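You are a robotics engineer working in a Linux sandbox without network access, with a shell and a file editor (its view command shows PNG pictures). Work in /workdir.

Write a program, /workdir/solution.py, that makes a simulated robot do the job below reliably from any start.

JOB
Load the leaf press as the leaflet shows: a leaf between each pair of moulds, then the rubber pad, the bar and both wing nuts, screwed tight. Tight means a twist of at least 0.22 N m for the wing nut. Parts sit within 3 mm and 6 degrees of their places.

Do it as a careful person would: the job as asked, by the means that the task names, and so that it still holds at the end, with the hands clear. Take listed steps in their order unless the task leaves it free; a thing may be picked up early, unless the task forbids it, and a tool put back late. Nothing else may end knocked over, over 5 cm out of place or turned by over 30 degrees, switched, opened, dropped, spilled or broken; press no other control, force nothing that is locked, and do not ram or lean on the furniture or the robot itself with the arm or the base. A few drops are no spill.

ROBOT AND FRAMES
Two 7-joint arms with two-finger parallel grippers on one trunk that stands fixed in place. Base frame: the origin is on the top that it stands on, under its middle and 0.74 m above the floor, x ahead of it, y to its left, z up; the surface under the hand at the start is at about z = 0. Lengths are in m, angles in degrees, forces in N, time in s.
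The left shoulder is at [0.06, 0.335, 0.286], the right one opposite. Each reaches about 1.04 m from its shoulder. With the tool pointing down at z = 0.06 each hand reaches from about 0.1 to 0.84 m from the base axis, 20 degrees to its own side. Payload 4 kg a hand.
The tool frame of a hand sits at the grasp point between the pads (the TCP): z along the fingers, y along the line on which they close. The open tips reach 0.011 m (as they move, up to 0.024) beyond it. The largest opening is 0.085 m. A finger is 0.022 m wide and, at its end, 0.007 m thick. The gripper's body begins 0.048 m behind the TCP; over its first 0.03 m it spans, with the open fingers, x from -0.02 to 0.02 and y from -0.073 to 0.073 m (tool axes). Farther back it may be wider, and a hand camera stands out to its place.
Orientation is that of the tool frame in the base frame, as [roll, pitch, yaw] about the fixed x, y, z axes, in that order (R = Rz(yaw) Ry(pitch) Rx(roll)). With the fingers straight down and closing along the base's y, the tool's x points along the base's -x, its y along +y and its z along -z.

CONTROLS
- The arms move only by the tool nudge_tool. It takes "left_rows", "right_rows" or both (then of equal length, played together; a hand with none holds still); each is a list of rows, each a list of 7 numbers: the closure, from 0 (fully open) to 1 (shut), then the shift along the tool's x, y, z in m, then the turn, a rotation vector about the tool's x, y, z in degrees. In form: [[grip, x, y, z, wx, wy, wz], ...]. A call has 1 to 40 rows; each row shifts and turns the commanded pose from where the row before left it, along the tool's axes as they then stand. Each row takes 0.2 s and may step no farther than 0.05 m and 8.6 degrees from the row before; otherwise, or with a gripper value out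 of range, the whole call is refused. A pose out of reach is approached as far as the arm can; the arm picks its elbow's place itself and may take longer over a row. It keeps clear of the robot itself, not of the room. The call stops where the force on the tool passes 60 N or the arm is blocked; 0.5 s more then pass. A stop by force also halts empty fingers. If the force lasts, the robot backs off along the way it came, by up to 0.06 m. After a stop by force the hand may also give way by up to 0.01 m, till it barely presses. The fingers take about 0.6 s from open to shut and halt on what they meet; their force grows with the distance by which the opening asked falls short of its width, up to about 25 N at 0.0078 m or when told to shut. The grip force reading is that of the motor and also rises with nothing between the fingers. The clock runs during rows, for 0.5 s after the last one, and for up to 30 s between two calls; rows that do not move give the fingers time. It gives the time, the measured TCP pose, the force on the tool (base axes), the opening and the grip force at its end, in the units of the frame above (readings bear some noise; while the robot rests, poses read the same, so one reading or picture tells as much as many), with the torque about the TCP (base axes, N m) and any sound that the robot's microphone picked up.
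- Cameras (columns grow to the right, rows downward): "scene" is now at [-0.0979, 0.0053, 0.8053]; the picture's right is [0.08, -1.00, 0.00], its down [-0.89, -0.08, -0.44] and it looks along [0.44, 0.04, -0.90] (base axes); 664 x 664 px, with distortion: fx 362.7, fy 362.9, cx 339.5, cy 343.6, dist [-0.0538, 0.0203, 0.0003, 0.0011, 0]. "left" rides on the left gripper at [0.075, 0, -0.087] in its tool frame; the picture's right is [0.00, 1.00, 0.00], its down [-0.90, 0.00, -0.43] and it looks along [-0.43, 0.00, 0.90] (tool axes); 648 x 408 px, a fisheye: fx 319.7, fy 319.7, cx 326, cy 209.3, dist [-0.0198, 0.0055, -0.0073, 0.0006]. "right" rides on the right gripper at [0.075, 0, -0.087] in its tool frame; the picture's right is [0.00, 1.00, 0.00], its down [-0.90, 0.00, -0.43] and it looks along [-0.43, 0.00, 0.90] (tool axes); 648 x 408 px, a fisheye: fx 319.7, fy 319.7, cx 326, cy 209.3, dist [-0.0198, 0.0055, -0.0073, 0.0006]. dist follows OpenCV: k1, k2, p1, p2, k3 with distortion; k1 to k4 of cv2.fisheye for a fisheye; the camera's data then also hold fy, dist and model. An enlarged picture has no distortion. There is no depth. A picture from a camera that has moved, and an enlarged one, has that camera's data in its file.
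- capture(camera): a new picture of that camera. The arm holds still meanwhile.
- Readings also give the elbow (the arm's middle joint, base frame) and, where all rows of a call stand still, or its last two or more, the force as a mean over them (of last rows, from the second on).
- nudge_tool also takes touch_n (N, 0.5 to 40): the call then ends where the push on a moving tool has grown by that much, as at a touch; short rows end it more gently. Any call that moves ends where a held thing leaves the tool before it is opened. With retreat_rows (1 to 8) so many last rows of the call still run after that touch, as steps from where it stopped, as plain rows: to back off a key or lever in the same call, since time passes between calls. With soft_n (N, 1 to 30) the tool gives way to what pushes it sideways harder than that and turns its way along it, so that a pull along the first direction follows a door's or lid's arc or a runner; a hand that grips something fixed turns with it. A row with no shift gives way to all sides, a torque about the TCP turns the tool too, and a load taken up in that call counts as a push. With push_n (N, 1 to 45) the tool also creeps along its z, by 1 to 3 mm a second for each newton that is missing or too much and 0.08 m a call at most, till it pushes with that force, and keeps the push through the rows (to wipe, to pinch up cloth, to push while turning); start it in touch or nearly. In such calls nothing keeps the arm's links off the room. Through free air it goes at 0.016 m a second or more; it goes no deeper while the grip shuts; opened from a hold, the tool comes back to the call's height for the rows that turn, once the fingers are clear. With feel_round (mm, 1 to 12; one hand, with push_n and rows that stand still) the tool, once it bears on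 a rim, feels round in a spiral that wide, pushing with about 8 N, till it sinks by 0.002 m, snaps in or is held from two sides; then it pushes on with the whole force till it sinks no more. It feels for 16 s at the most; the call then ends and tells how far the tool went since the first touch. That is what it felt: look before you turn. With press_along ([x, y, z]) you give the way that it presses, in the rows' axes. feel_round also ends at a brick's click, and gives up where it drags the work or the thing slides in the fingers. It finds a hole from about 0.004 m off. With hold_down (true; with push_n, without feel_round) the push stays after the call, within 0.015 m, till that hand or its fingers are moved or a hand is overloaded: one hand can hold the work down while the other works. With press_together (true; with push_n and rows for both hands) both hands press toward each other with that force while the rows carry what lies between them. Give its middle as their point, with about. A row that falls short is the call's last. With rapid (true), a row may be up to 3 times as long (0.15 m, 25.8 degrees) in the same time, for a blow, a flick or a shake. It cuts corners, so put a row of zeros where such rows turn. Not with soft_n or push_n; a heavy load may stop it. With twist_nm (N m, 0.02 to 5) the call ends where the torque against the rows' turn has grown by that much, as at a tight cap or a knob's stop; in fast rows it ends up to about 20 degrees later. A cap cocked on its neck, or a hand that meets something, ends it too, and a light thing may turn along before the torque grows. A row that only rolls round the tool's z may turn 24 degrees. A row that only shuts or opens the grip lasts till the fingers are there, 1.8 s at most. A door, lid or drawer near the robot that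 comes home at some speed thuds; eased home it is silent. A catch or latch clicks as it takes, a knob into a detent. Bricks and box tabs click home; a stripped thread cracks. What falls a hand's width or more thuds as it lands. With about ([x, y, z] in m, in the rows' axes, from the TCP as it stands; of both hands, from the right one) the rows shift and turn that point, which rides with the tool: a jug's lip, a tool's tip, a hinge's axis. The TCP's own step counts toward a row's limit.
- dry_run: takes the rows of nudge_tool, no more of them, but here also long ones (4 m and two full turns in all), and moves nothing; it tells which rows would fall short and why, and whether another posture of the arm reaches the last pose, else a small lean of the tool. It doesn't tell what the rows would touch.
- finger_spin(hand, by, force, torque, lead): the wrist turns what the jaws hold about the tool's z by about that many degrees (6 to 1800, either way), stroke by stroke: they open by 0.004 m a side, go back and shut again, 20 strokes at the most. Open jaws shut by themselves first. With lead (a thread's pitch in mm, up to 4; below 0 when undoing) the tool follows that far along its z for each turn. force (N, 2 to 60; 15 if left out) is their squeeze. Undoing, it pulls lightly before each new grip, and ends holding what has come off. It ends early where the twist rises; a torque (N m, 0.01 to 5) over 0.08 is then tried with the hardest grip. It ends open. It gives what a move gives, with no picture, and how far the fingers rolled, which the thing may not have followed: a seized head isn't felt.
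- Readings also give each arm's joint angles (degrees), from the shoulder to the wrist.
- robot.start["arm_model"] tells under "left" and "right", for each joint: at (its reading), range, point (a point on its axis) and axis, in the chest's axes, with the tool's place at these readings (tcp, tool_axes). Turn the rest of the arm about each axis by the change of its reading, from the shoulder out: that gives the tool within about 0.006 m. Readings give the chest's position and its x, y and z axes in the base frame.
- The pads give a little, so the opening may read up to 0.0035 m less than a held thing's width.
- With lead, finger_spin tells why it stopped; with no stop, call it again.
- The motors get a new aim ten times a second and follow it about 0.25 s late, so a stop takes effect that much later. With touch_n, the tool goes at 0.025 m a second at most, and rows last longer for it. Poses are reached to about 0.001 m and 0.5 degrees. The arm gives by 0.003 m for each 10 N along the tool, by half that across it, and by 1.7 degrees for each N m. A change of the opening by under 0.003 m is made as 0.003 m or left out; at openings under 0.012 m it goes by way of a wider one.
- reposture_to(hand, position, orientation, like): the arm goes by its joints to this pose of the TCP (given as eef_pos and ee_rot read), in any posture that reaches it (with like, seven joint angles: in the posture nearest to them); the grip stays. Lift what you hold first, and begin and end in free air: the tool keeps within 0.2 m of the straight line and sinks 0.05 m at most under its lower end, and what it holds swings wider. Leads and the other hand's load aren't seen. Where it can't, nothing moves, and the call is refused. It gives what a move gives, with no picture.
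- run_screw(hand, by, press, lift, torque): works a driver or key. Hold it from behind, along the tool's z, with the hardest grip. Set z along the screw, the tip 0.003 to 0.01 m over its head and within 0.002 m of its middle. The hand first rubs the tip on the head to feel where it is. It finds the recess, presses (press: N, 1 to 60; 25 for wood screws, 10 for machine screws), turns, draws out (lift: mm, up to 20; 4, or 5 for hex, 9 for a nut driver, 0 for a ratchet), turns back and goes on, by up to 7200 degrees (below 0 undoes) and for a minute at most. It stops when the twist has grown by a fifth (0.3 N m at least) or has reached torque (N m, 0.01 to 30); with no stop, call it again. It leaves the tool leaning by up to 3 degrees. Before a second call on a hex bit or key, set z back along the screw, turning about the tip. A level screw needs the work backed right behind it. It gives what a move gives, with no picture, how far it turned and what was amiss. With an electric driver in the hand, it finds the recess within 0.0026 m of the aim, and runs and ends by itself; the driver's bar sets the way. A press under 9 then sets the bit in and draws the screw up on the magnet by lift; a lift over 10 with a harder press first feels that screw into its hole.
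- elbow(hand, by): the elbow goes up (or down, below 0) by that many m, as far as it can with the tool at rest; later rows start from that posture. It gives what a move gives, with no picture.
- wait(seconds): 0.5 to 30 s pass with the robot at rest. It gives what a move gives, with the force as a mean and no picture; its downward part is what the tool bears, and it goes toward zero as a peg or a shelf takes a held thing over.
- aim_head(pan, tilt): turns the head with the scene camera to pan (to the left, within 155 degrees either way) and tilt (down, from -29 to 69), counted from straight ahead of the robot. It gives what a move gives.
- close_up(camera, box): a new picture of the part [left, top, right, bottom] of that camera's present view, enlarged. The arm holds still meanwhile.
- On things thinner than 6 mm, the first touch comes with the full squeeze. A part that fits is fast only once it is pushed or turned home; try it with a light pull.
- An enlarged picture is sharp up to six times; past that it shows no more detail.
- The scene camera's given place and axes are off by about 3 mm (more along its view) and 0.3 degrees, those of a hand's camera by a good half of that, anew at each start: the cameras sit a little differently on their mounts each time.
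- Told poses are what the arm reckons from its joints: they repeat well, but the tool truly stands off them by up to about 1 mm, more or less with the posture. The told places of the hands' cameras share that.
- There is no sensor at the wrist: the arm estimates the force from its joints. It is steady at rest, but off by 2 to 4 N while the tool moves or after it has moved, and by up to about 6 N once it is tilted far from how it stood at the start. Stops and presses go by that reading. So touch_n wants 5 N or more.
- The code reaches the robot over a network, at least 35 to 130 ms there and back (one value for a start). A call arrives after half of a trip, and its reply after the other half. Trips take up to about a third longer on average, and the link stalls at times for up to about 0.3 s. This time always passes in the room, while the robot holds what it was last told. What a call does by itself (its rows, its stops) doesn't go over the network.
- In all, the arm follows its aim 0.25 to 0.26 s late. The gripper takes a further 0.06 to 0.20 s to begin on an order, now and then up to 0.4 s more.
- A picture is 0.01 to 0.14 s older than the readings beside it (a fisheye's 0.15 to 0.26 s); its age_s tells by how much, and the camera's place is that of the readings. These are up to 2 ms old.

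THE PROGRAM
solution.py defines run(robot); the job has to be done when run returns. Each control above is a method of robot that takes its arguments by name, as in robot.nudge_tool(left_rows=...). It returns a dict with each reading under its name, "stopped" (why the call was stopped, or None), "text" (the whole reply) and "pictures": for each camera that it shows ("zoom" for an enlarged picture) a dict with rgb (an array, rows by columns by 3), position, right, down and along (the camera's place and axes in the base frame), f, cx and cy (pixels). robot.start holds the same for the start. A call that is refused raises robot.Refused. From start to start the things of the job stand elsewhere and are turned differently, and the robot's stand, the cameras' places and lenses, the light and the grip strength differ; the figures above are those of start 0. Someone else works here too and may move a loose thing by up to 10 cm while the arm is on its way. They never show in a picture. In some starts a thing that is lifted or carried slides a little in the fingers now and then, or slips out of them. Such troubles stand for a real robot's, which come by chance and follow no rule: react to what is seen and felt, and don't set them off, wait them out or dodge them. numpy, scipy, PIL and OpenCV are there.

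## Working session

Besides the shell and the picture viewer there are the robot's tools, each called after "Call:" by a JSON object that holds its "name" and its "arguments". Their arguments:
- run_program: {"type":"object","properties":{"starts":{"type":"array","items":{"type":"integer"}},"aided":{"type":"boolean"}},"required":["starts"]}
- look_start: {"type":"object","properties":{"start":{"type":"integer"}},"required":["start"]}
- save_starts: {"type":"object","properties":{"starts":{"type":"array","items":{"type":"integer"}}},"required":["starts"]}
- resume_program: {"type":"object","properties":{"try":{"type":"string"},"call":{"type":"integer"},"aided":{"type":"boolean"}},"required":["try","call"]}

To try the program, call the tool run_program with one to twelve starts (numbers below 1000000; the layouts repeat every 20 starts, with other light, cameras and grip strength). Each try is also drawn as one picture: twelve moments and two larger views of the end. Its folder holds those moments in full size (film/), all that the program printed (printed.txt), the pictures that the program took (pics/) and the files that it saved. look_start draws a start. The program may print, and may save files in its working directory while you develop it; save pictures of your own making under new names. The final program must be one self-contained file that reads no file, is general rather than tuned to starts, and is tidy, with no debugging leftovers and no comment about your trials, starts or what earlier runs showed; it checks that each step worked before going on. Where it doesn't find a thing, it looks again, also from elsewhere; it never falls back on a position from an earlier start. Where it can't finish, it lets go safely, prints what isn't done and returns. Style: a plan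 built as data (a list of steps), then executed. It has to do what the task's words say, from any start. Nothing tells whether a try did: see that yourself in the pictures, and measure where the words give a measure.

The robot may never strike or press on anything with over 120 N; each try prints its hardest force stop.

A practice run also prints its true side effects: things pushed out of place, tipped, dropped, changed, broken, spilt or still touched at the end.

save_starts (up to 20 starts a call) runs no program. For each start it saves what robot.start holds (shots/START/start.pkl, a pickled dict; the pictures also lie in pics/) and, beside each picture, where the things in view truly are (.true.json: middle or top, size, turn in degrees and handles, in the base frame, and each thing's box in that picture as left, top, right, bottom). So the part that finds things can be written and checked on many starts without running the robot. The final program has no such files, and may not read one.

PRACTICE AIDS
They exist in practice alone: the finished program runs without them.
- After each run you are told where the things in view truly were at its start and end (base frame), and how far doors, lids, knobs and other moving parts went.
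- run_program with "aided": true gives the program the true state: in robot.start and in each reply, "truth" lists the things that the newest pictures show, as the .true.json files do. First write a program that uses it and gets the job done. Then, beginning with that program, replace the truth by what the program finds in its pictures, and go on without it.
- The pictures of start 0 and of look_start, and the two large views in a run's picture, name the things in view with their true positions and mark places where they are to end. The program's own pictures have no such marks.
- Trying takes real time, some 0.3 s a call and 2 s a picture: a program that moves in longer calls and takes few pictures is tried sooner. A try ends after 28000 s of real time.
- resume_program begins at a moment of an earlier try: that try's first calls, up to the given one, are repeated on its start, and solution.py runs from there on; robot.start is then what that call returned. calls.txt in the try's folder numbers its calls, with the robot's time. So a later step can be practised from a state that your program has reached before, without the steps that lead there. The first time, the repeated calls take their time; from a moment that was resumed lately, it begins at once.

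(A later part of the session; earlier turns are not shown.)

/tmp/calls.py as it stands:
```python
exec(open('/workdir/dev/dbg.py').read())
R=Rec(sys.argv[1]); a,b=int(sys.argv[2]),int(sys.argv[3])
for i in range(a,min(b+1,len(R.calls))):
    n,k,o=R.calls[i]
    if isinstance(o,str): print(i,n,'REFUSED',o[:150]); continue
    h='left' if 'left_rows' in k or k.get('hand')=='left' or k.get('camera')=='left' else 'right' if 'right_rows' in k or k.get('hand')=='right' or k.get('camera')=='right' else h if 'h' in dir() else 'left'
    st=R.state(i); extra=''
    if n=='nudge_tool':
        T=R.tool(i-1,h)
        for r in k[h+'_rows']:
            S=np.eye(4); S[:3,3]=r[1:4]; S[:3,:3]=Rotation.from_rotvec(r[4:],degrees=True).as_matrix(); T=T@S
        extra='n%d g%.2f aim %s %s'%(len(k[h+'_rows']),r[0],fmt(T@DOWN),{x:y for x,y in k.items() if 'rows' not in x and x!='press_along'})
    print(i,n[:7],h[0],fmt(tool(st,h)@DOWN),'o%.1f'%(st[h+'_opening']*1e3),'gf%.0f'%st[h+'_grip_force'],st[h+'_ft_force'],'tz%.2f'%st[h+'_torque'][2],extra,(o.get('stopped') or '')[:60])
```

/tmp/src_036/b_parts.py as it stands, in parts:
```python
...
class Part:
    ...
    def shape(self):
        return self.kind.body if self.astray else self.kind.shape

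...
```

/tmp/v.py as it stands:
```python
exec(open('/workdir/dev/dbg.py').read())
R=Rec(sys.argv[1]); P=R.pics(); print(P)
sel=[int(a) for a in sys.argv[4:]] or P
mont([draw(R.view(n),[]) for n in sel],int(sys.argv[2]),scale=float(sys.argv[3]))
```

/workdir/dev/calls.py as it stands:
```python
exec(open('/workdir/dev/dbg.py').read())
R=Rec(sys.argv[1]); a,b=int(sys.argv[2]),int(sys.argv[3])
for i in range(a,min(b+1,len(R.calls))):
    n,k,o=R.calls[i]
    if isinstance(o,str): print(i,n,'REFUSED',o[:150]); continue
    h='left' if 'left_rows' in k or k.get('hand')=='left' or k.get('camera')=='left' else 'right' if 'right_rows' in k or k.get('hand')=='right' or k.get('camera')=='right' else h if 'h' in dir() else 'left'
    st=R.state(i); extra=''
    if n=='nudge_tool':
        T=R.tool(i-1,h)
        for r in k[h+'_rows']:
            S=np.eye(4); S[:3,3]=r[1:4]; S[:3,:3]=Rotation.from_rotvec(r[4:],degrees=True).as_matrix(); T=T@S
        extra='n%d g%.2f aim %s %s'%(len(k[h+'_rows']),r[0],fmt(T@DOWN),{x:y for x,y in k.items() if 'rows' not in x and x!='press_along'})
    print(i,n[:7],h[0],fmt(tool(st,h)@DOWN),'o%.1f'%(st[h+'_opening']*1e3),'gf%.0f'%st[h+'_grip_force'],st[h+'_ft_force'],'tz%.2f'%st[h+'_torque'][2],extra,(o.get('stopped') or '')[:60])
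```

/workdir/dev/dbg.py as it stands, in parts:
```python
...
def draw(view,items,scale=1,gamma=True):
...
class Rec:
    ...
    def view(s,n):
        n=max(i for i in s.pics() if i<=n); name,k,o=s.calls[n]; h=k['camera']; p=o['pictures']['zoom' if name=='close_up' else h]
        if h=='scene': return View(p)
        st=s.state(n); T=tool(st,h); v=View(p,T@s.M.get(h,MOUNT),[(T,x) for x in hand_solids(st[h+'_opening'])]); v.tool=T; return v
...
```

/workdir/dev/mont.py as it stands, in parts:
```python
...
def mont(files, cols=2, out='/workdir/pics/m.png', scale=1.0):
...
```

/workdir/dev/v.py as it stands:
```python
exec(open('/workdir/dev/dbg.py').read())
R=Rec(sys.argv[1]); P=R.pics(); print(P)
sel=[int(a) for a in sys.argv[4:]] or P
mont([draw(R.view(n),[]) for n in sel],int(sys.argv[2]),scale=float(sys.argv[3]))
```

```bash
cd /workdir && for s in 51 53 54 58 60; do echo == $s; awk '/put on the rubber pad/{f=1} /put on the left wing/{f=0} f' runs/036_start$s/log.txt | head -48 | cut -c1-150; done
```

```text
== 51
348 put on the rubber pad
348   left grip 40 lean 12 cost 1.8 [201.7 52.9 0.0 | 97.0 t0.0]
357   sighted [-3.3 -1.2 0.0 | 0.1 t0.0] 0.91
361   sighted [0.0 0.1 0.0 | 0.0 t0.0] 0.93
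371   in hand [1.0 0.1 -2.5 | -0.2 t0.7] [ 0.    0.75 -0.18] 0.71 [1.9 -0.3 -1.6 | -0.6 t0.0] 0.68
376   in hand [0.3 -0.1 -0.0 | -0.1 t0.3] [-0.   -0.33 -0.13] 0.65 [0.0 -0.1 -0.6 | -0.0 t0.0] 0.62
377   lowered False [ 0.3   0.6  -2.01] [-2.1, 1.4, 3.3]
384   placed [-0.0 -0.3 -0.2 | -0.0 t0.0] corner -0.2 0.90
384 put on the bar
384   right grip 40 lean 0 cost 0.8 [466.3 -34.6 0.0 | 90.2 t0.0]
391   sighted [18.5 -7.1 0.0 | 1.7 t0.0] 0.83
395   sighted [0.0 0.2 0.0 | -0.1 t0.0] 0.92
405   in hand [8.1 -0.2 -0.7 | 0.0 t1.3] [-0.    1.28  0.  ] 0.72 [-0.5 -0.1 1.0 | 0.0 t0.0] 0.65
413   in hand [-5.7 -0.0 0.1 | 0.2 t3.0] [-0.01  3.03  0.15] 0.64 [-1.4 -0.7 2.2 | -0.5 t0.0] 0.36
418   in hand [-4.3 0.0 0.0 | 0.0 t0.1] [-0.    0.08  0.02] 0.84 [-0.2 0.0 0.2 | 0.1 t0.0] 0.81
425   in hand [-9.2 -0.1 0.3 | -0.1 t3.1] [ 0.    3.12 -0.08] 0.62 [-2.1 -0.6 2.3 | -0.8 t0.0] 0.34
430   in hand [-4.0 0.8 2.6 | 0.2 t0.9] [-0.01 -0.87  0.22] 0.78 [-0.8 0.2 0.4 | -0.1 t0.0] 0.68
435   in hand [-4.5 -0.8 -2.8 | -0.2 t0.3] [ 0.01  0.28 -0.18] 0.63 [2.0 -0.7 -2.5 | -0.1 t0.0] 0.58
440   in hand [3.0 -0.0 0.0 | 0.1 t0.1] [-0.   -0.11  0.07] 0.83 [-0.6 -0.0 -0.1 | 0.0 t0.0] 0.82
449   in hand [-6.4 0.1 0.8 | -0.0 t0.4] [ 0.   0.4 -0. ] 0.78 [-1.3 0.2 1.2 | 0.3 t0.0] 0.53
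451 !! put on the bar: the bar does not go over both studs
463   put down [-0.1   0.37  0.3 ]
476   speck [ 418.72 -351.21   10.  ] [416.2 -364.6 9.6 | 179.7 t90.0] 0.87
477   speck [ 565.82 -222.32   10.  ] [578.0 -229.1 0.0 | 159.8 t0.0] 0.84
477   rack [474.2 278.1 0.0 | 87.6 t0.0]
477   bar [471.0 -13.3 0.0 | 91.3 t0.0]
477   wing nut [416.2 -364.6 9.6 | 179.7 t90.0] [578.0 -229.1 0.0 | 159.8 t0.0]
477 put on the bar
477   right grip 40 lean 0 cost 0.8 [471.0 -13.3 0.0 | 91.3 t0.0]
480   sighted [-2.6 -2.4 0.0 | 0.7 t0.0] 0.95
486   sighted [0.0 0.2 0.0 | 0.1 t0.0] 0.92
496   in hand [0.5 -0.3 0.2 | -0.1 t0.3] [ 0.    0.33 -0.07] 0.82 [0.9 -0.2 0.6 | 0.1 t0.0] 0.83
505   in hand [-0.1 -0.2 -0.4 | -0.1 t0.3] [ 0.    0.33 -0.14] 0.85 [0.4 -0.0 -0.0 | 0.0 t0.0] 0.79
506   lowered True [0.2  0.4  6.72] [0.2, 2.8, -1.2]
507   felt stopped in row 2 (right hand): it sank and bears again, or is held from two sides; the commanded pose is now the measured one [-1.5   0.6  
514   placed [1.0 -0.9 0.8 | 0.0 t0.0] corner 0.8 0.77
== 53
415 put on the rubber pad
415   right grip 40 lean 12 cost 1.9 [199.1 -46.8 0.0 | 98.1 t0.0]
418   sighted [0.8 -5.5 0.0 | -0.3 t0.0] 0.98
422   sighted [0.0 0.1 0.0 | 0.1 t0.0] 0.97
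432   in hand [-1.2 0.5 -2.1 | 0.2 t0.9] [ 0.   -0.86  0.18] 0.71 [-2.4 0.0 -1.0 | 0.7 t0.0] 0.66
438   in hand [-0.8 -0.0 0.3 | 0.1 t0.4] [-0.    0.4   0.07] 0.65 [0.1 -0.0 -0.2 | 0.1 t0.0] 0.63
439   lowered True [-0.1  -0.2  18.48] [-1.6, 2.8, -1.2]
440   felt stopped in row 2 (right hand): it sank and bears again, or is held from two sides; the commanded pose is now the measured one [-1.5  -1.2  
447   placed [-0.2 1.0 -0.5 | -0.1 t0.0] corner -0.5 0.87
447 put on the bar
447   right grip 40 lean 0 cost 0.8 [474.9 -105.8 0.0 | 93.7 t0.0]
450   sighted [16.8 -11.7 0.0 | -2.7 t0.0] 0.80
455   sighted [-0.0 0.4 0.0 | 0.0 t0.0] 0.90
465   in hand [7.4 -0.3 0.3 | -0.2 t0.3] [-0.   -0.29 -0.21] 0.71 [0.7 0.1 0.3 | 0.2 t0.0] 0.66
473   in hand [-0.9 0.4 -1.0 | 0.4 t3.5] [-0.01  3.51  0.42] 0.73 [2.1 -0.6 2.6 | -0.6 t0.0] 0.33
478   in hand [8.5 -0.5 0.7 | -0.4 t0.3] [ 0.03 -0.3  -0.42] 0.66 [0.5 0.1 0.3 | -0.0 t0.0] 0.61
483   in hand [-2.2 -0.0 -1.0 | -0.0 t3.5] [-0.01  3.55 -0.05] 0.73 [2.5 -0.7 2.9 | -0.6 t0.0] 0.33
488   in hand [-6.9 0.1 -0.3 | 0.1 t0.0] [-0.01  0.01  0.09] 0.64 [-0.2 0.3 -0.3 | 0.2 t0.0] 0.62
498   in hand [-5.9 -0.0 -3.6 | 0.0 t5.0] [0.01 4.97 0.01] 0.55 [0.5 -0.4 1.9 | -0.3 t0.0] 0.25
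503   in hand [-0.9 -0.2 -0.3 | -0.2 t0.4] [ 0.02  0.37 -0.19] 0.69 [0.1 -0.1 -0.1 | -0.1 t0.0] 0.58
509   in hand [-1.0 -0.1 -0.1 | 0.0 t2.9] [-0.01  2.86  0.03] 0.79 [2.9 -0.9 2.4 | -0.8 t0.0] 0.34
511 !! put on the bar: the bar does not go over both studs
522   put down [-0.24  0.51  0.51]
535   speck [ 488.49 -369.22   10.  ] [493.0 -374.6 0.0 | 160.3 t0.0] 0.82
536   speck [ 467.47 -297.23   10.  ] [472.8 -303.2 0.0 | -174.7 t0.0] 0.85
536   rack [485.0 186.6 0.0 | 90.5 t0.0]
536   bar [474.9 -110.6 0.0 | 93.7 t0.0]
536   wing nut [493.0 -374.6 0.0 | 160.3 t0.0] [472.8 -303.2 0.0 | -174.7 t0.0]
536 put on the bar
536   right grip 40 lean 0 cost 0.8 [474.9 -110.6 0.0 | 93.7 t0.0]
539   sighted [17.6 -12.0 0.0 | -2.7 t0.0] 0.85
548   sighted [-0.0 0.7 0.0 | 0.1 t0.0] 0.91
558   in hand [5.1 -0.3 0.1 | -0.2 t0.0] [ 0.   -0.03 -0.15] 0.71 [0.4 -0.0 0.2 | 0.1 t0.0] 0.65
568   in hand [-0.8 0.2 -0.7 | 0.0 t3.3] [0.01 3.31 0.05] 0.74 [1.9 -0.4 2.8 | -0.6 t0.0] 0.33
573   in hand [9.2 -0.4 0.7 | -0.3 t0.2] [ 0.02 -0.24 -0.33] 0.67 [-0.3 0.1 0.3 | 0.1 t0.0] 0.64
581   in hand [-0.6 0.0 -0.6 | -0.0 t3.2] [-0.    3.15 -0.03] 0.73 [1.5 -0.8 2.7 | -0.7 t0.0] 0.35
586   in hand [-3.8 0.3 -0.5 | 0.2 t0.2] [-0.01  0.18  0.22] 0.63 [0.8 0.2 -0.4 | 0.2 t0.0] 0.58
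596   in hand [-5.1 0.2 -0.6 | 0.2 t3.1] [0.   3.12 0.22] 0.75 [0.8 -0.8 3.2 | -0.6 t0.0] 0.36
601   in hand [-3.7 -0.4 0.6 | -0.4 t0.3] [ 0.02 -0.34 -0.37] 0.66 [-0.4 0.0 0.3 | 0.0 t0.0] 0.60
609   in hand [3.7 0.3 -0.6 | 0.2 t2.5] [-0.01  2.55  0.19] 0.78 [1.3 -0.6 1.8 | -0.7 t0.0] 0.33
611 !! put on the bar: the bar does not go over both studs
623   put down [ 0.28 -0.1   0.15]
636   speck [ 488.49 -369.22   10.  ] [493.0 -374.6 0.0 | 160.3 t0.0] 0.82
637   speck [ 467.47 -300.23   10.  ] [472.8 -303.2 0.0 | -174.6 t0.0] 0.85
637   rack [484.6 187.6 0.0 | 90.7 t0.0]
637   bar [479.9 -116.8 0.0 | 90.9 t0.0]
637   wing nut [493.0 -374.6 0.0 | 160.3 t0.0] [472.8 -303.2 0.0 | -174.6 t0.0]
637 put on the bar
== 54
361 put on the rubber pad
361   left grip 40 lean 12 cost 1.6 [230.2 25.3 0.0 | 83.9 t0.0]
369   sighted [0.2 1.4 0.0 | -0.2 t0.0] 0.95
374   sighted [0.0 0.3 0.0 | 0.0 t0.0] 0.95
384   in hand [-4.6 -1.2 1.1 | 0.3 t1.6] [-0.    1.55  0.33] 0.72 [1.2 -0.4 -1.1 | -0.7 t0.0] 0.39
393   in hand [0.5 -0.2 1.0 | -0.2 t1.3] [ 0.01  1.34 -0.19] 0.67 [1.5 0.8 -2.2 | 0.0 t0.0] 0.35
398   in hand [-1.7 1.3 3.6 | 0.5 t0.9] [-0.01 -0.86  0.5 ] 0.71 [-0.5 -0.0 -0.2 | 0.0 t0.0] 0.68
405   in hand [0.6 -0.3 1.5 | -0.1 t0.8] [ 0.    0.84 -0.14] 0.67 [0.6 1.0 -0.8 | 0.5 t0.0] 0.29
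410   in hand [-0.1 0.1 -0.9 | 0.0 t0.0] [ 0.   -0.01  0.  ] 0.70 [-0.8 0.0 0.1 | -0.3 t0.0] 0.61
420   in hand [-0.6 0.3 -0.2 | 0.3 t1.8] [-0.    1.81  0.33] 0.63 [-0.5 0.3 1.6 | 0.2 t0.0] 0.40
425   in hand [0.6 1.1 5.2 | -0.3 t2.3] [-0.01 -2.28 -0.3 ] 0.74 [0.1 0.4 -1.0 | -0.1 t0.0] 0.58
435   in hand [2.4 0.7 -5.9 | -0.1 t0.2] [ 0.    0.22 -0.07] 0.68 [-0.7 0.6 -0.8 | 0.5 t0.0] 0.37
437 !! put on the rubber pad: the rubber pad does not go over both studs
453   put down [0.54 0.19 1.17]
466   speck [ 510.46 -289.67   10.  ] [524.6 -294.9 9.6 | -73.3 t90.0] 0.81
467   speck [ 522.26 -214.64   10.  ] [527.3 -226.2 0.0 | 127.1 t0.0] 0.87
467   rack [466.8 336.6 0.0 | 92.1 t0.0]
467   rubber pad [231.2 26.6 0.0 | 84.2 t0.0]
467   bar [468.7 -15.4 0.0 | 99.0 t0.0]
467   wing nut [524.6 -294.9 9.6 | -73.3 t90.0] [527.3 -226.2 0.0 | 127.1 t0.0]
467 put on the rubber pad
467   left grip 40 lean 12 cost 1.6 [231.2 26.6 0.0 | 84.2 t0.0]
470   sighted [0.7 1.2 0.0 | -0.4 t0.0] 0.95
478   sighted [0.0 -0.0 0.0 | 0.0 t0.0] 0.94
488   in hand [-5.1 -1.1 1.4 | 0.4 t1.6] [-0.    1.56  0.41] 0.70 [0.8 -0.3 -0.8 | -0.6 t0.0] 0.35
498   in hand [-0.2 -0.2 1.2 | -0.0 t1.9] [ 0.01  1.86 -0.02] 0.60 [0.8 0.4 -1.9 | -0.4 t0.0] 0.47
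503   in hand [-0.6 0.4 -2.9 | -0.1 t1.1] [ 0.01  1.09 -0.1 ] 0.73 [1.3 0.3 -1.8 | -0.3 t0.0] 0.70
509   in hand [0.6 -0.5 3.5 | 0.1 t2.2] [0.01 2.24 0.08] 0.63 [1.0 0.5 -0.3 | -0.4 t0.0] 0.53
514   in hand [-1.4 2.5 2.6 | 0.4 t1.5] [-0.02 -1.48  0.38] 0.80 [0.5 0.9 -1.7 | -0.3 t0.0] 0.59
519   in hand [5.0 -0.4 -3.9 | -0.8 t0.6] [ 0.01  0.59 -0.78] 0.69 [1.5 0.5 -0.9 | -0.5 t0.0] 0.52
524   in hand [-0.7 1.1 3.5 | 0.3 t1.1] [-0.   -1.13  0.32] 0.79 [-1.3 0.3 0.8 | 0.0 t0.0] 0.59
531   in hand [0.9 0.0 0.6 | 0.0 t1.4] [-0.01 -1.41  0.01] 0.66 [-0.6 -0.3 -1.1 | -0.1 t0.0] 0.53
533 !! put on the rubber pad: the rubber pad does not go over both studs
545   put down [ 0.4  -0.47  4.7 ]
558   speck [ 510.46 -289.67   10.  ] [524.6 -294.9 9.6 | -73.3 t90.0] 0.81
559   speck [ 522.26 -214.64   10.  ] [527.3 -226.2 0.0 | 127.1 t0.0] 0.87
559   rack [467.1 336.3 0.0 | 92.3 t0.0]
559   rubber pad [234.1 28.2 0.0 | 83.2 t0.0]
559   bar [468.7 -15.5 0.0 | 99.0 t0.0]
559   wing nut [524.6 -294.9 9.6 | -73.3 t90.0] [527.3 -226.2 0.0 | 127.1 t0.0]
559 put on the rubber pad
559   left grip 40 lean 12 cost 1.6 [234.1 28.2 0.0 | 83.2 t0.0]
562   sighted [-0.3 1.7 0.0 | 0.3 t0.0] 0.90
567   sighted [0.0 -0.3 0.0 | 0.0 t0.0] 0.96
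577   in hand [-4.3 -1.2 1.0 | 0.3 t1.4] [0.   1.45 0.25] 0.71 [-0.4 -0.4 0.6 | -0.7 t0.0] 0.58
586   in hand [0.3 -0.3 1.6 | -0.2 t0.7] [ 0.01  0.72 -0.2 ] 0.65 [2.4 0.5 -1.9 | -0.1 t0.0] 0.34
591   in hand [0.1 0.1 -0.6 | -0.0 t0.2] [ 0.   -0.17 -0.01] 0.73 [-0.2 0.1 -0.8 | 0.0 t0.0] 0.69
597   in hand [-0.8 0.2 -0.1 | 0.1 t1.8] [0.01 1.82 0.15] 0.64 [-0.3 1.1 1.3 | 0.7 t0.0] 0.32
== 58
322 put on the rubber pad
322   right grip 40 lean 12 cost 1.6 [226.6 -77.6 0.0 | 94.9 t0.0]
325   sighted [1.7 -2.0 0.0 | -0.3 t0.0] 0.97
329   sighted [0.0 -0.3 0.0 | 0.1 t0.0] 0.96
340   in hand [-2.7 -0.2 -0.7 | 0.1 t1.3] [0.   1.26 0.05] 0.69 [0.0 -1.0 -0.3 | 0.5 t0.0] 0.52
350   in hand [0.5 0.0 -0.3 | -0.1 t0.3] [ 0.    0.26 -0.08] 0.66 [1.0 -0.1 -0.2 | 0.0 t0.0] 0.65
351   lowered True [-0.4   0.   19.97] [-0.7, 0.2, -0.6]
352   felt stopped in row 2 (right hand): it sank and bears again, or is held from two sides; the commanded pose is now the measured one [ 0.7  -0.3  
359   placed [0.1 0.6 0.7 | 0.2 t0.0] corner 0.7 0.63
359 put on the bar
359   right grip 40 lean 0 cost 0.8 [486.1 -157.1 0.0 | 89.4 t0.0]
362   sighted [11.0 -6.1 0.0 | -2.9 t0.0] 0.81
370   sighted [-0.0 0.9 0.0 | -0.0 t0.0] 0.93
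380   in hand [2.9 -0.0 0.9 | -0.1 t0.8] [-0.   -0.81 -0.1 ] 0.76 [1.0 0.3 1.2 | 0.2 t0.0] 0.65
390   in hand [-1.7 0.1 -0.1 | -0.1 t0.8] [ 0.01 -0.83 -0.12] 0.61 [-1.3 0.6 -0.4 | 0.5 t0.0] 0.47
395   in hand [1.9 0.8 3.3 | -0.2 t1.3] [-0.    1.35 -0.21] 0.78 [3.5 -0.1 3.7 | -0.9 t0.0] 0.49
400   in hand [9.1 -0.7 -2.8 | 0.3 t0.3] [ 0.   -0.34  0.26] 0.58 [-2.9 -0.4 -3.0 | 0.6 t0.0] 0.56
405   in hand [4.2 -0.3 -0.2 | -0.2 t0.6] [-0.01 -0.61 -0.23] 0.80 [-0.3 0.1 -0.0 | 0.1 t0.0] 0.76
415   in hand [8.0 -0.1 0.7 | -0.2 t0.8] [-0.   -0.79 -0.21] 0.59 [0.3 0.2 0.8 | 0.1 t0.0] 0.48
420   in hand [2.3 -0.2 -0.3 | -0.1 t0.1] [ 0.   -0.06 -0.06] 0.82 [-1.0 0.2 -0.4 | 0.2 t0.0] 0.71
426   in hand [0.9 0.3 -0.8 | 0.2 t3.5] [-0.02  3.46  0.18] 0.66 [2.6 -1.1 2.8 | -0.8 t0.0] 0.33
428 !! put on the bar: the bar does not go over both studs
439   put down [-0.11  0.11  1.28]
452   speck [ 389.13 -441.89   10.  ] [398.3 -452.8 9.6 | -108.3 t90.0] 0.88
453   speck [ 566.04 -342.72   10.  ] [575.2 -342.6 0.0 | 40.2 t0.0] 0.81
453   rack [487.3 170.5 0.0 | 90.2 t0.0]
453   bar [486.4 -172.0 0.0 | 88.9 t0.0]
453   wing nut [398.3 -452.8 9.6 | -108.3 t90.0] [575.2 -342.6 0.0 | 40.2 t0.0]
453 put on the bar
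453   right grip 40 lean 0 cost 0.8 [486.4 -172.0 0.0 | 88.9 t0.0]
456   sighted [8.4 -5.0 0.0 | -2.6 t0.0] 0.84
463   sighted [-0.0 0.5 0.0 | -0.0 t0.0] 0.93
473   in hand [-7.8 -0.0 0.9 | 0.1 t0.6] [ 0.   -0.58  0.06] 0.83 [0.2 0.2 1.3 | 0.3 t0.0] 0.59
483   in hand [-0.5 0.2 0.0 | 0.2 t0.2] [ 0.   -0.23  0.17] 0.77 [-0.9 0.2 0.1 | 0.2 t0.0] 0.75
484   lowered True [0.6  0.3  7.63] [-1.6, -0.1, -3.1]
485   felt stopped in row 2 (right hand): it sank and bears again, or is held from two sides; the commanded pose is now the measured one [0.8  0.1  0.
492   placed [0.1 -1.5 2.4 | -0.1 t0.0] corner 2.4 0.78
== 60
317 put on the rubber pad
317   left grip 40 lean 12 cost 1.7 [182.2 26.7 0.0 | 76.5 t0.0]
326   sighted [0.9 -3.1 0.0 | 0.1 t0.0] 0.93
332   sighted [0.0 -0.1 0.0 | -0.1 t0.0] 0.98
342   in hand [2.0 1.4 4.1 | 0.1 t1.7] [ 0.   -1.66  0.14] 0.72 [2.5 -0.2 -1.1 | -0.8 t0.0] 0.63
350   in hand [-0.2 -1.2 -6.3 | -0.5 t3.0] [-0.02 -2.97 -0.53] 0.53 [2.1 -0.7 -3.5 | -1.0 t0.0] 0.27
351   lowered True [ 0.    0.4  29.15] [0.1, 0.1, -0.8]
352   felt stopped in row 2 (left hand): it sank and bears again, or is held from two sides; the commanded pose is now the measured one [-0.9  -0.9  1
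353   lowered True [-0.9  -0.8  18.95] [0.5, -0.4, -1.1]
354   felt stopped in row 2 (left hand): it sank and bears again, or is held from two sides; the commanded pose is now the measured one [-3.1  -1.5  1
355   lowered True [-2.9  -1.5  15.55] [-0.4, 1.4, 2.3]
356   felt None [-10.2   -2.8   15.25] [-2.5, -1.7, 5.3]
356 !! put on the rubber pad: the rubber pad sticks on the studs
364   stopped: stopped in row 6 (left hand): the held thing left the tool; the commanded pose is now the measured one
364 !! put on the rubber pad: the left hand was stopped on its way
380   speck [ 428.4  -353.49   10.  ] [426.3 -354.8 9.6 | 60.4 t90.0] 0.86
381   speck [ 503.32 -224.45   10.  ] [512.3 -231.8 0.0 | 142.3 t0.0] 0.82
381   rack [490.6 299.6 0.0 | 90.9 t0.0]
381   rubber pad
381   bar [481.9 -13.8 0.0 | 91.7 t0.0]
381   wing nut [426.3 -354.8 9.6 | 60.4 t90.0] [512.3 -231.8 0.0 | 142.3 t0.0]
381 put on the rubber pad
430 !! put on the rubber pad: no rubber pad is to be found
444   speck [ 428.4  -353.49   10.  ] [426.4 -354.8 9.6 | 60.5 t90.0] 0.86
445   speck [ 503.32 -224.45   10.  ] [512.3 -231.8 0.0 | 142.3 t0.0] 0.81
445   rack [490.6 299.5 0.0 | 90.7 t0.0]
445   rubber pad
445   bar [481.8 -13.8 0.0 | 91.7 t0.0]
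445   wing nut [426.4 -354.8 9.6 | 60.5 t90.0] [512.3 -231.8 0.0 | 142.3 t0.0]
445 put on the rubber pad
494 !! put on the rubber pad: no rubber pad is to be found
508   speck [ 428.4  -353.49   10.  ] [426.4 -354.8 9.6 | 60.5 t90.0] 0.86
509   speck [ 503.33 -227.45   10.  ] [512.3 -231.8 0.0 | 142.2 t0.0] 0.83
509   rack [483.9 294.9 0.0 | 90.6 t0.0]
509   rubber pad
509   bar [481.9 -13.8 0.0 | 91.7 t0.0]
509   wing nut [426.4 -354.8 9.6 | 60.5 t90.0] [512.3 -231.8 0.0 | 142.2 t0.0]
509 put on the rubber pad
560 !! put on the rubber pad: no rubber pad is to be found
574   speck [ 428.4  -353.49   10.  ] [426.4 -354.8 9.6 | 60.5 t90.0] 0.86
575   speck [ 503.33 -227.45   10.  ] [512.3 -231.8 0.0 | 142.2 t0.0] 0.83
575   rack [490.5 299.4 0.0 | 91.1 t0.0]
575   rubber pad
575   bar [481.9 -13.9 0.0 | 91.7 t0.0]
575   wing nut [426.4 -354.8 9.6 | 60.5 t90.0] [512.3 -231.8 0.0 | 142.2 t0.0]
575 put on the rubber pad
624 !! put on the rubber pad: no rubber pad is to be found
```

```bash
cd /workdir && cat dev/mont.py && python dev/calls.py 036_start53 447 480 | cut -c1-160 && python dev/v.py 036_start53 2 1.2 450 455 464 465 472 473 >/dev/null
```

```text
import sys, cv2, numpy as np
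def mont(files, cols=2, out='/workdir/pics/m.png', scale=1.0):
    ims=[cv2.imread(f) if isinstance(f,str) else f for f in files]
    if scale!=1: ims=[cv2.resize(i,None,fx=scale,fy=scale,interpolation=cv2.INTER_AREA) for i in ims]
    H=max(i.shape[0] for i in ims); W=max(i.shape[1] for i in ims)
    rows=(len(ims)+cols-1)//cols
    M=np.zeros((rows*H,cols*W,3),np.uint8)
    for k,i in enumerate(ims):
        if i.ndim==2: i=cv2.cvtColor(i,cv2.COLOR_GRAY2BGR)
        i=i.copy()
        if isinstance(files[k],str): cv2.putText(i,files[k].split('/')[-1][:-4],(3,12),0,0.4,(0,255,255),1)
        M[k//cols*H:k//cols*H+i.shape[0],k%cols*W:k%cols*W+i.shape[1]]=i
    cv2.imwrite(out,M)
if __name__=='__main__':
    mont(sys.argv[3:],int(sys.argv[1]),scale=float(sys.argv[2]))
447 wait l [479.8 330.0 336.1 | 179.9 t0.1] o84.7 gf0 [-0.6, -1.7, 0.3] tz-0.12  
448 nudge_t r [475.5 -105.6 145.6 | 93.8 t0.1] o51.9 gf0 [-2.7, 1.5, -0.4] tz0.01 n31 g0.39 aim [474.9 -105.8 145.4 | 93.7 t0.0] {} 
449 wait r [475.5 -105.5 145.8 | 93.8 t0.1] o51.9 gf0 [-2.6, 1.6, -0.2] tz0.02  
450 capture r [475.5 -105.5 145.8 | 93.8 t0.1] o51.9 gf0 [-2.6, 1.6, -0.2] tz0.02  
451 nudge_t r [485.5 -89.3 50.4 | 90.9 t0.4] o51.9 gf0 [-3.1, 2.0, -2.0] tz0.17 n7 g0.39 aim [485.5 -88.3 50.4 | 90.9 t0.0] {} 
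452 nudge_t r [485.4 -88.4 50.6 | 91.0 t0.3] o51.9 gf0 [-2.2, 1.7, -2.0] tz0.08 n1 g0.39 aim [485.5 -88.6 50.4 | 90.9 t0.1] {} 
453 nudge_t r [486.1 -88.2 25.3 | 91.0 t0.3] o51.9 gf0 [-2.6, 2.4, -0.2] tz0.10 n7 g0.39 aim [485.5 -88.3 25.4 | 90.9 t0.0] {'touch_n': 8} 
454 wait r [486.3 -88.1 25.7 | 91.0 t0.1] o51.9 gf0 [-2.6, 2.3, -0.2] tz0.10  
455 capture r [486.3 -88.1 25.7 | 91.0 t0.1] o51.9 gf0 [-2.6, 2.3, -0.2] tz0.10  
456 nudge_t r [485.8 -88.5 25.6 | 90.9 t0.4] o40.0 gf30 [-1.8, 3.0, -1.6] tz0.03 n2 g0.67 aim [486.3 -88.1 25.7 | 91.0 t0.1] {} 
457 nudge_t r [485.4 -88.2 60.6 | 91.0 t0.2] o40.0 gf30 [-1.2, 2.9, -7.3] tz-0.13 n4 g0.67 aim [485.8 -88.5 60.6 | 90.9 t0.4] {} 
458 wait r [485.5 -88.4 60.1 | 90.9 t0.1] o40.0 gf30 [-1.0, 3.0, -7.1] tz-0.12  
459 nudge_t r [338.2 -76.1 126.9 | 89.7 t0.4] o40.0 gf30 [-0.4, 1.3, -5.8] tz-0.06 n13 g0.67 aim [338.5 -75.9 126.6 | 89.9 t0.4] {} 
460 wait r [338.6 -75.8 126.6 | 89.7 t0.4] o40.0 gf30 [0.1, 1.5, -6.3] tz-0.05  
461 nudge_t l [358.5 171.6 136.0 | 179.9 t0.1] o84.7 gf0 [-0.4, -0.4, 1.7] tz0.01 n13 g0.00 aim [358.4 172.2 136.0 | 180.0 t0.0] {} 
462 wait l [358.5 171.6 136.4 | 179.9 t0.1] o84.7 gf0 [0.0, -0.1, 1.6] tz-0.06  
463 wait l [358.5 171.6 136.3 | 179.9 t0.1] o84.7 gf0 [0.0, -0.2, 1.4] tz-0.04  
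464 capture r [338.5 -75.9 126.6 | 89.7 t0.4] o40.0 gf30 [0.0, 1.4, -6.2] tz-0.05  
465 close_u l [358.5 171.6 136.3 | 179.9 t0.1] o84.7 gf0 [0.0, -0.2, 1.4] tz-0.04  
466 nudge_t r [338.5 -82.8 114.5 | 90.2 t0.4] o40.0 gf30 [-0.5, 1.8, -5.5] tz-0.03 n1 g0.67 aim [338.2 -83.2 114.3 | 90.1 t0.2] {} 
467 nudge_t r [338.6 -82.6 114.2 | 90.2 t0.3] o40.0 gf30 [-1.5, 2.6, -5.7] tz-0.03 n1 g0.67 aim [338.3 -83.1 114.4 | 90.2 t0.3] {} 
468 nudge_t r [337.4 -83.4 114.8 | 90.2 t0.3] o40.0 gf30 [-2.6, 1.5, -6.7] tz-0.09 n1 g0.67 aim [338.3 -83.0 114.3 | 90.2 t0.2] {} 
469 nudge_t r [338.4 -83.2 114.1 | 90.3 t0.2] o40.0 gf29 [-1.2, 1.2, -6.1] tz-0.06 n1 g0.67 aim [338.0 -83.3 114.4 | 90.2 t0.2] {} 
470 nudge_t r [338.8 -83.2 101.6 | 90.1 t0.4] o40.0 gf30 [-1.1, 2.1, -4.4] tz0.12 n21 g0.67 aim [338.2 -83.2 101.3 | 90.1 t0.2] {'touch_n': 15} 
471 wait r [338.7 -83.1 101.6 | 90.2 t0.4] o40.0 gf30 [-1.3, 1.6, -4.4] tz0.13  
472 capture r [338.7 -83.1 101.6 | 90.2 t0.4] o40.0 gf30 [-1.3, 1.6, -4.4] tz0.13  
473 close_u l [358.4 171.6 136.4 | 179.9 t0.1] o84.7 gf0 [-0.3, -0.2, 1.4] tz-0.04  
474 nudge_t r [338.7 -83.6 126.0 | 90.1 t0.4] o40.0 gf30 [-0.3, 1.3, -7.8] tz-0.07 n4 g0.67 aim [338.7 -83.1 126.6 | 90.2 t0.4] {} 
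475 wait r [338.6 -83.5 126.4 | 90.1 t0.4] o40.0 gf30 [-0.5, 1.6, -7.4] tz-0.08  
476 wait r [338.6 -83.5 126.3 | 90.1 t0.4] o40.0 gf30 [-0.5, 1.6, -7.5] tz-0.08  
477 capture r [338.6 -83.5 126.3 | 90.1 t0.4] o40.0 gf30 [-0.5, 1.6, -7.5] tz-0.08  
478 close_u l [358.4 171.6 136.4 | 179.9 t0.1] o84.7 gf0 [-0.3, -0.2, 1.4] tz-0.04  
479 nudge_t r [338.2 -92.6 114.4 | 90.2 t3.1] o40.0 gf30 [-0.9, 1.4, -7.7] tz0.04 n1 g0.67 aim [338.2 -92.4 114.2 | 90.1 t3.3] {} 
480 nudge_t r [337.9 -92.0 101.4 | 90.0 t3.0] o40.0 gf30 [-2.5, 1.0, -3.6] tz-0.02 n21 g0.67 aim [338.2 -92.4 101.2 | 90.1 t3.3] {'touch_n': 15} 
```

View /workdir/pics/m.png

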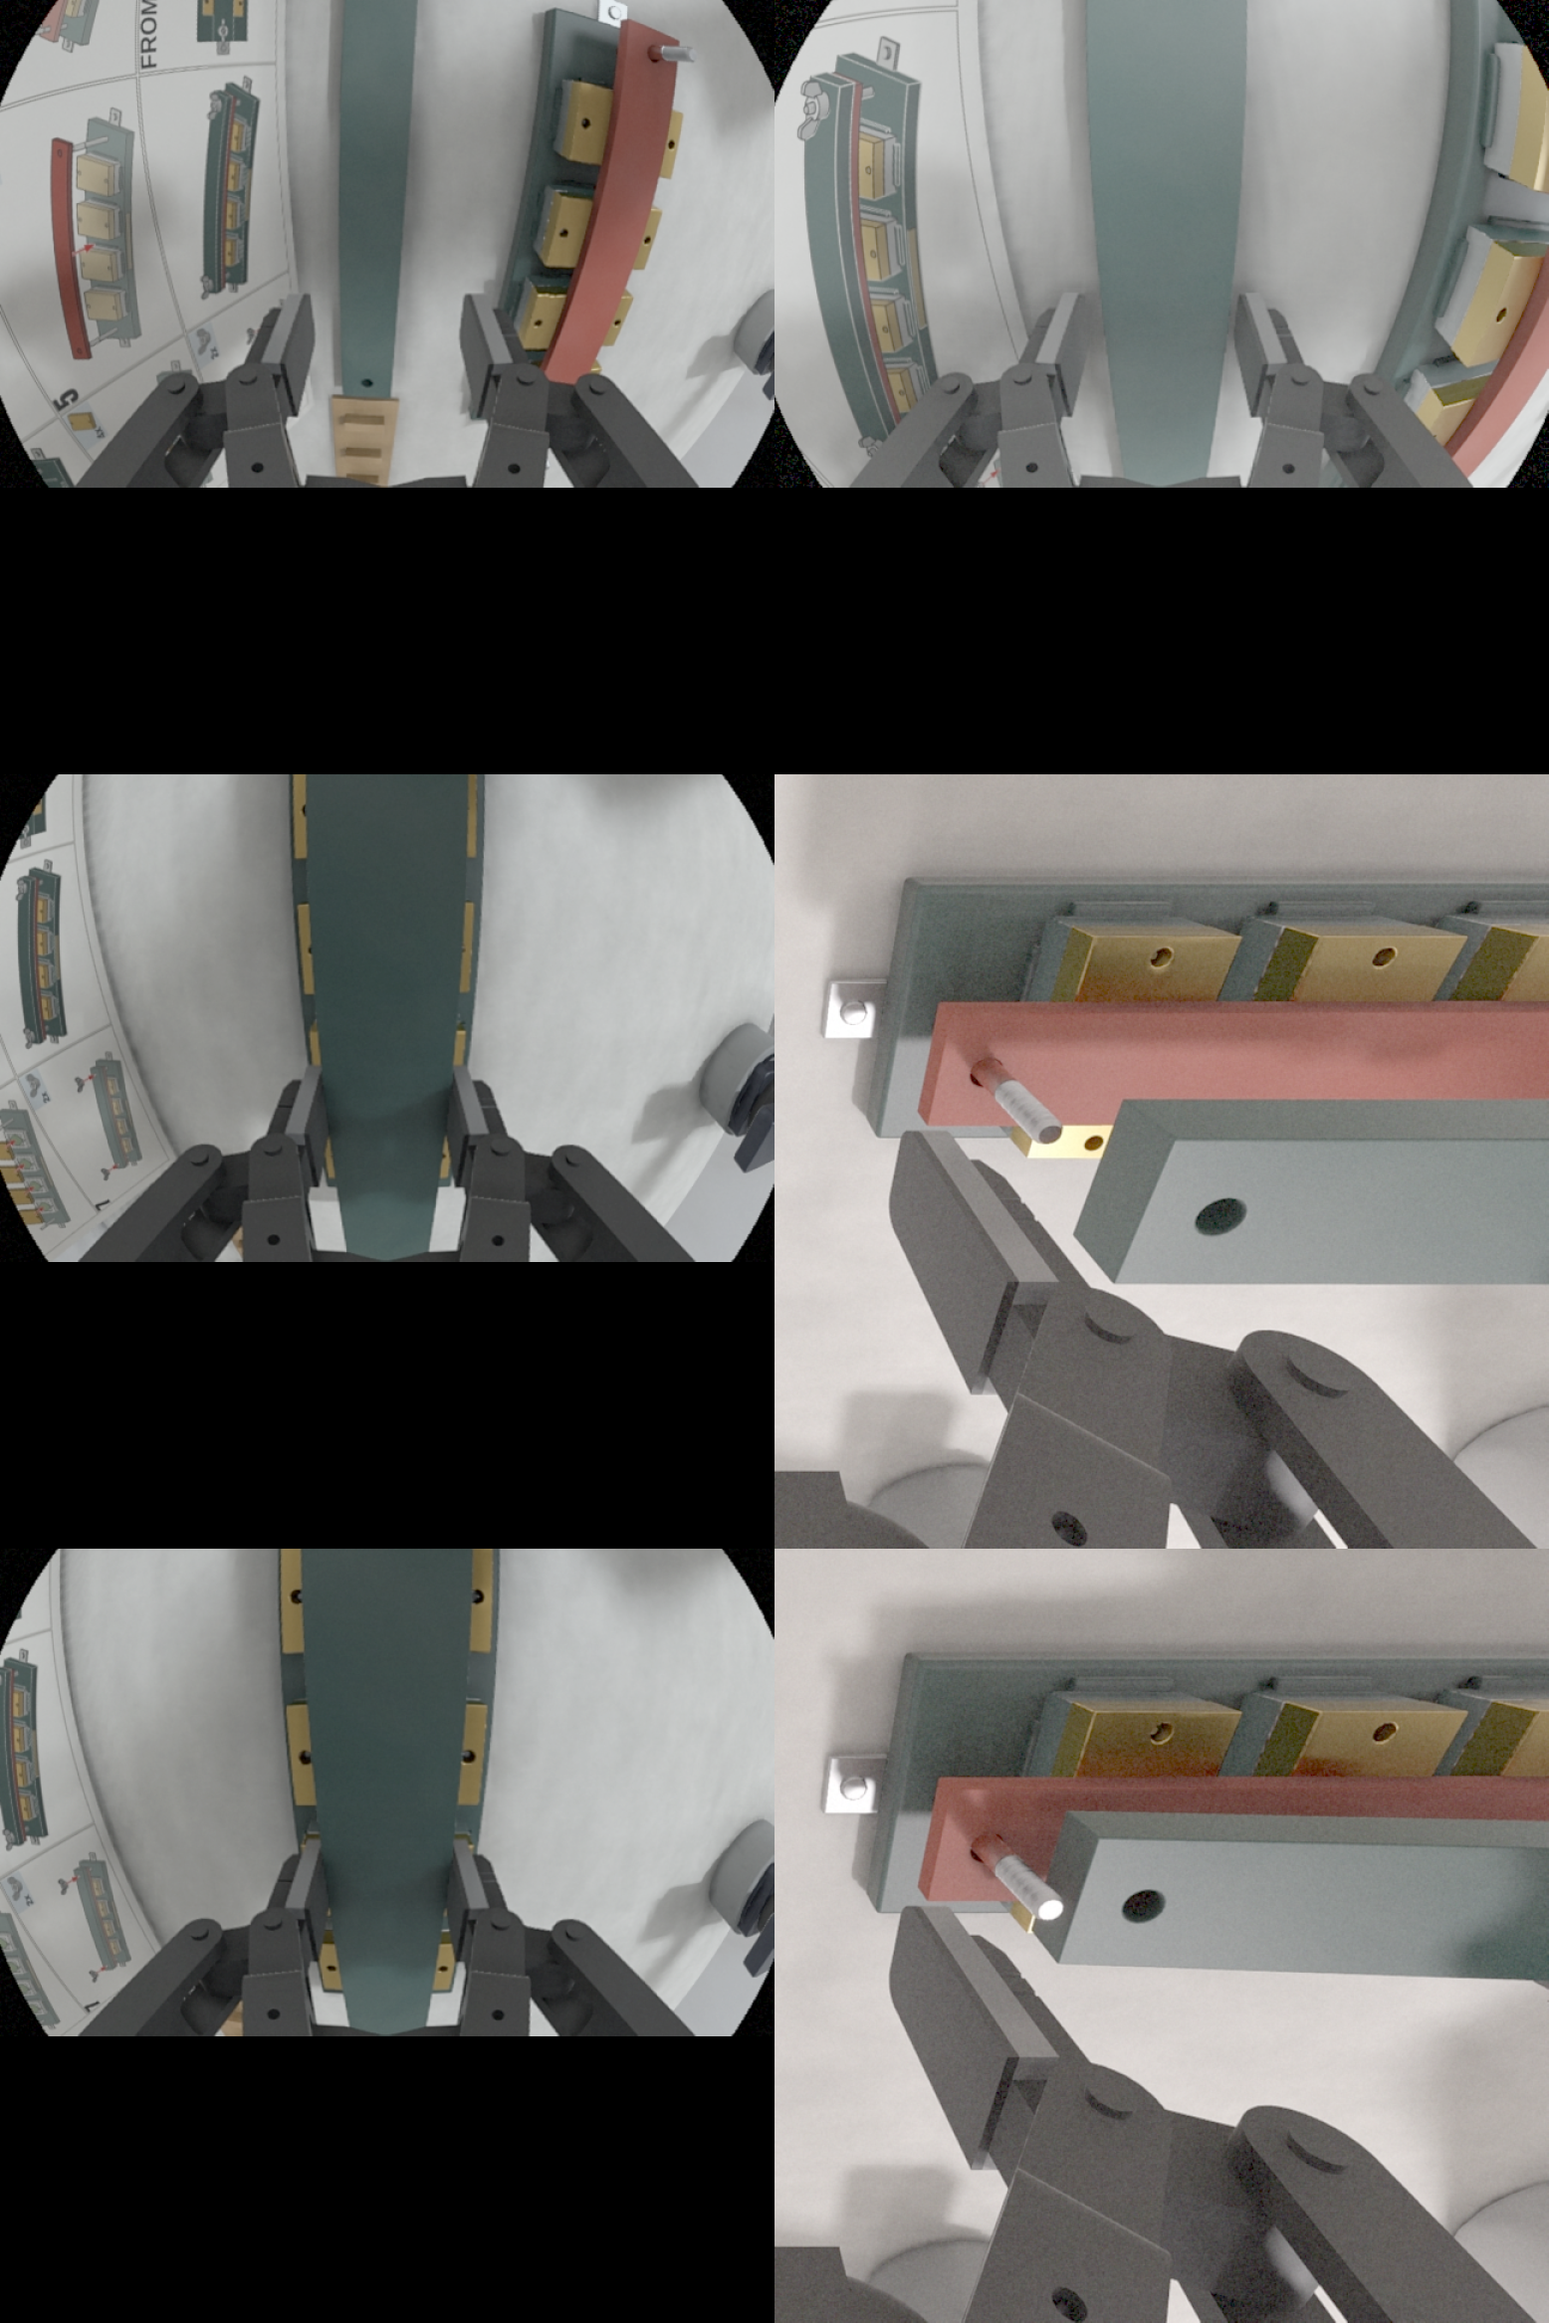

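```bash
cd /workdir && cat > /tmp/a.py <<'E'
exec(open('/workdir/dev/dbg.py').read())
R=Rec('036_start54')
ims=[]
for n in (383,384,392,393,397,398):
    v=R.view(n); im=draw(v,[]); ims.append(cv2.resize(im,None,fx=648/im.shape[1],fy=648/im.shape[1])[:520])
mont(ims,2)
E
python /tmp/a.py; python dev/calls.py 036_start54 374 400 | cut -c1-150
```

```text
374 capture l [228.2 20.9 25.6 | 83.8 t12.0] o52.0 gf0 [1.6, -1.4, 0.1] tz-0.01  
375 nudge_t l [228.3 21.1 25.8 | 83.7 t11.9] o38.5 gf36 [2.7, -0.5, -0.2] tz0.02 n2 g0.67 aim [228.2 20.9 25.6 | 83.8 t12.0] {} 
376 nudge_t l [227.9 21.4 60.7 | 83.8 t12.0] o38.5 gf36 [1.8, -2.5, -0.3] tz-0.21 n4 g0.67 aim [228.3 21.1 60.8 | 83.7 t11.9] {} 
377 wait l [227.9 21.5 60.4 | 83.8 t12.0] o38.5 gf37 [1.9, -2.6, -0.5] tz-0.20  
378 nudge_t l [338.4 19.7 126.9 | 89.9 t12.0] o38.5 gf37 [2.8, -1.9, -0.7] tz0.04 n10 g0.67 aim [338.7 19.8 126.8 | 90.1 t11.9] {} 
379 wait l [338.2 19.8 127.3 | 89.9 t12.0] o38.5 gf36 [2.9, -1.8, -1.1] tz0.07  
380 nudge_t r [358.8 -224.4 136.2 | 179.9 t0.4] o85.3 gf0 [0.5, -1.3, 0.4] tz0.08 n14 g0.00 aim [359.0 -223.6 136.0 | 180.0 t0.0] {} 
381 wait r [358.8 -224.4 136.2 | 179.9 t0.3] o85.3 gf0 [-0.2, -1.1, -0.1] tz0.09  
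382 wait r [358.8 -224.4 136.2 | 179.9 t0.3] o85.3 gf0 [-0.2, -1.1, -0.1] tz0.10  
383 capture l [338.2 19.8 127.2 | 89.9 t12.0] o38.5 gf37 [2.9, -2.0, -1.1] tz0.07  
384 close_u r [358.8 -224.4 136.2 | 179.9 t0.3] o85.3 gf0 [-0.2, -1.1, -0.1] tz0.10  
385 nudge_t l [337.5 22.9 113.9 | 90.0 t13.2] o38.5 gf37 [1.5, -1.8, -0.7] tz0.06 n1 g0.67 aim [337.5 23.7 113.7 | 89.7 t13.5] {} 
386 nudge_t l [338.1 24.1 114.3 | 89.6 t13.2] o38.5 gf36 [2.6, -2.4, 1.1] tz-0.07 n1 g0.67 aim [337.5 23.5 113.7 | 89.8 t13.4] {} 
387 nudge_t l [338.0 23.8 113.9 | 89.6 t13.1] o38.5 gf37 [3.0, 0.6, 3.1] tz-0.10 n1 g0.67 aim [337.7 23.8 113.9 | 89.7 t13.4] {} 
388 nudge_t l [337.3 23.5 114.5 | 89.8 t13.4] o38.5 gf37 [2.9, 0.6, 1.4] tz0.02 n1 g0.67 aim [337.6 23.7 113.7 | 89.7 t13.3] {} 
389 nudge_t l [337.5 23.5 114.1 | 89.7 t13.3] o38.5 gf37 [2.8, 1.8, 1.6] tz0.01 n1 g0.67 aim [337.4 23.7 113.9 | 89.8 t13.4] {} 
390 nudge_t l [337.1 23.3 110.5 | 89.7 t13.5] o38.5 gf37 [2.3, -2.9, 0.3] tz0.04 n21 g0.67 aim [337.5 23.7 100.7 | 89.7 t13.5] {'touch_n': 15} stopped
391 wait l [337.4 23.4 110.5 | 89.7 t13.5] o38.5 gf36 [2.1, -1.6, -2.4] tz-0.02  
392 capture l [337.4 23.4 110.5 | 89.7 t13.5] o38.5 gf36 [2.1, -1.6, -2.4] tz-0.02  
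393 close_u r [358.8 -224.4 136.2 | 179.9 t0.3] o85.3 gf0 [-0.2, -1.3, 0.1] tz0.08  
394 nudge_t l [337.4 24.0 135.3 | 89.7 t13.6] o38.5 gf37 [1.6, -2.2, -1.5] tz-0.04 n4 g0.67 aim [337.4 23.4 135.5 | 89.7 t13.5] {} 
395 wait l [337.5 24.0 135.4 | 89.7 t13.5] o38.5 gf37 [1.5, -2.3, -1.3] tz-0.04  
396 wait l [337.5 24.0 135.4 | 89.7 t13.6] o38.5 gf36 [1.6, -2.3, -1.3] tz-0.02  
397 capture l [337.5 24.0 135.4 | 89.7 t13.6] o38.5 gf36 [1.6, -2.3, -1.3] tz-0.02  
398 close_u r [358.8 -224.4 136.2 | 179.9 t0.3] o85.3 gf0 [-0.1, -1.3, -0.1] tz0.07  
399 nudge_t l [337.1 23.0 113.6 | 89.8 t14.8] o38.5 gf36 [3.2, -0.9, -1.2] tz0.06 n2 g0.67 aim [337.2 23.2 112.9 | 89.9 t14.8] {} 
400 nudge_t l [338.0 23.0 112.9 | 89.8 t14.7] o38.5 gf36 [2.0, -1.3, -0.1] tz0.01 n1 g0.67 aim [337.2 23.1 113.1 | 89.9 t14.8] {} 
```

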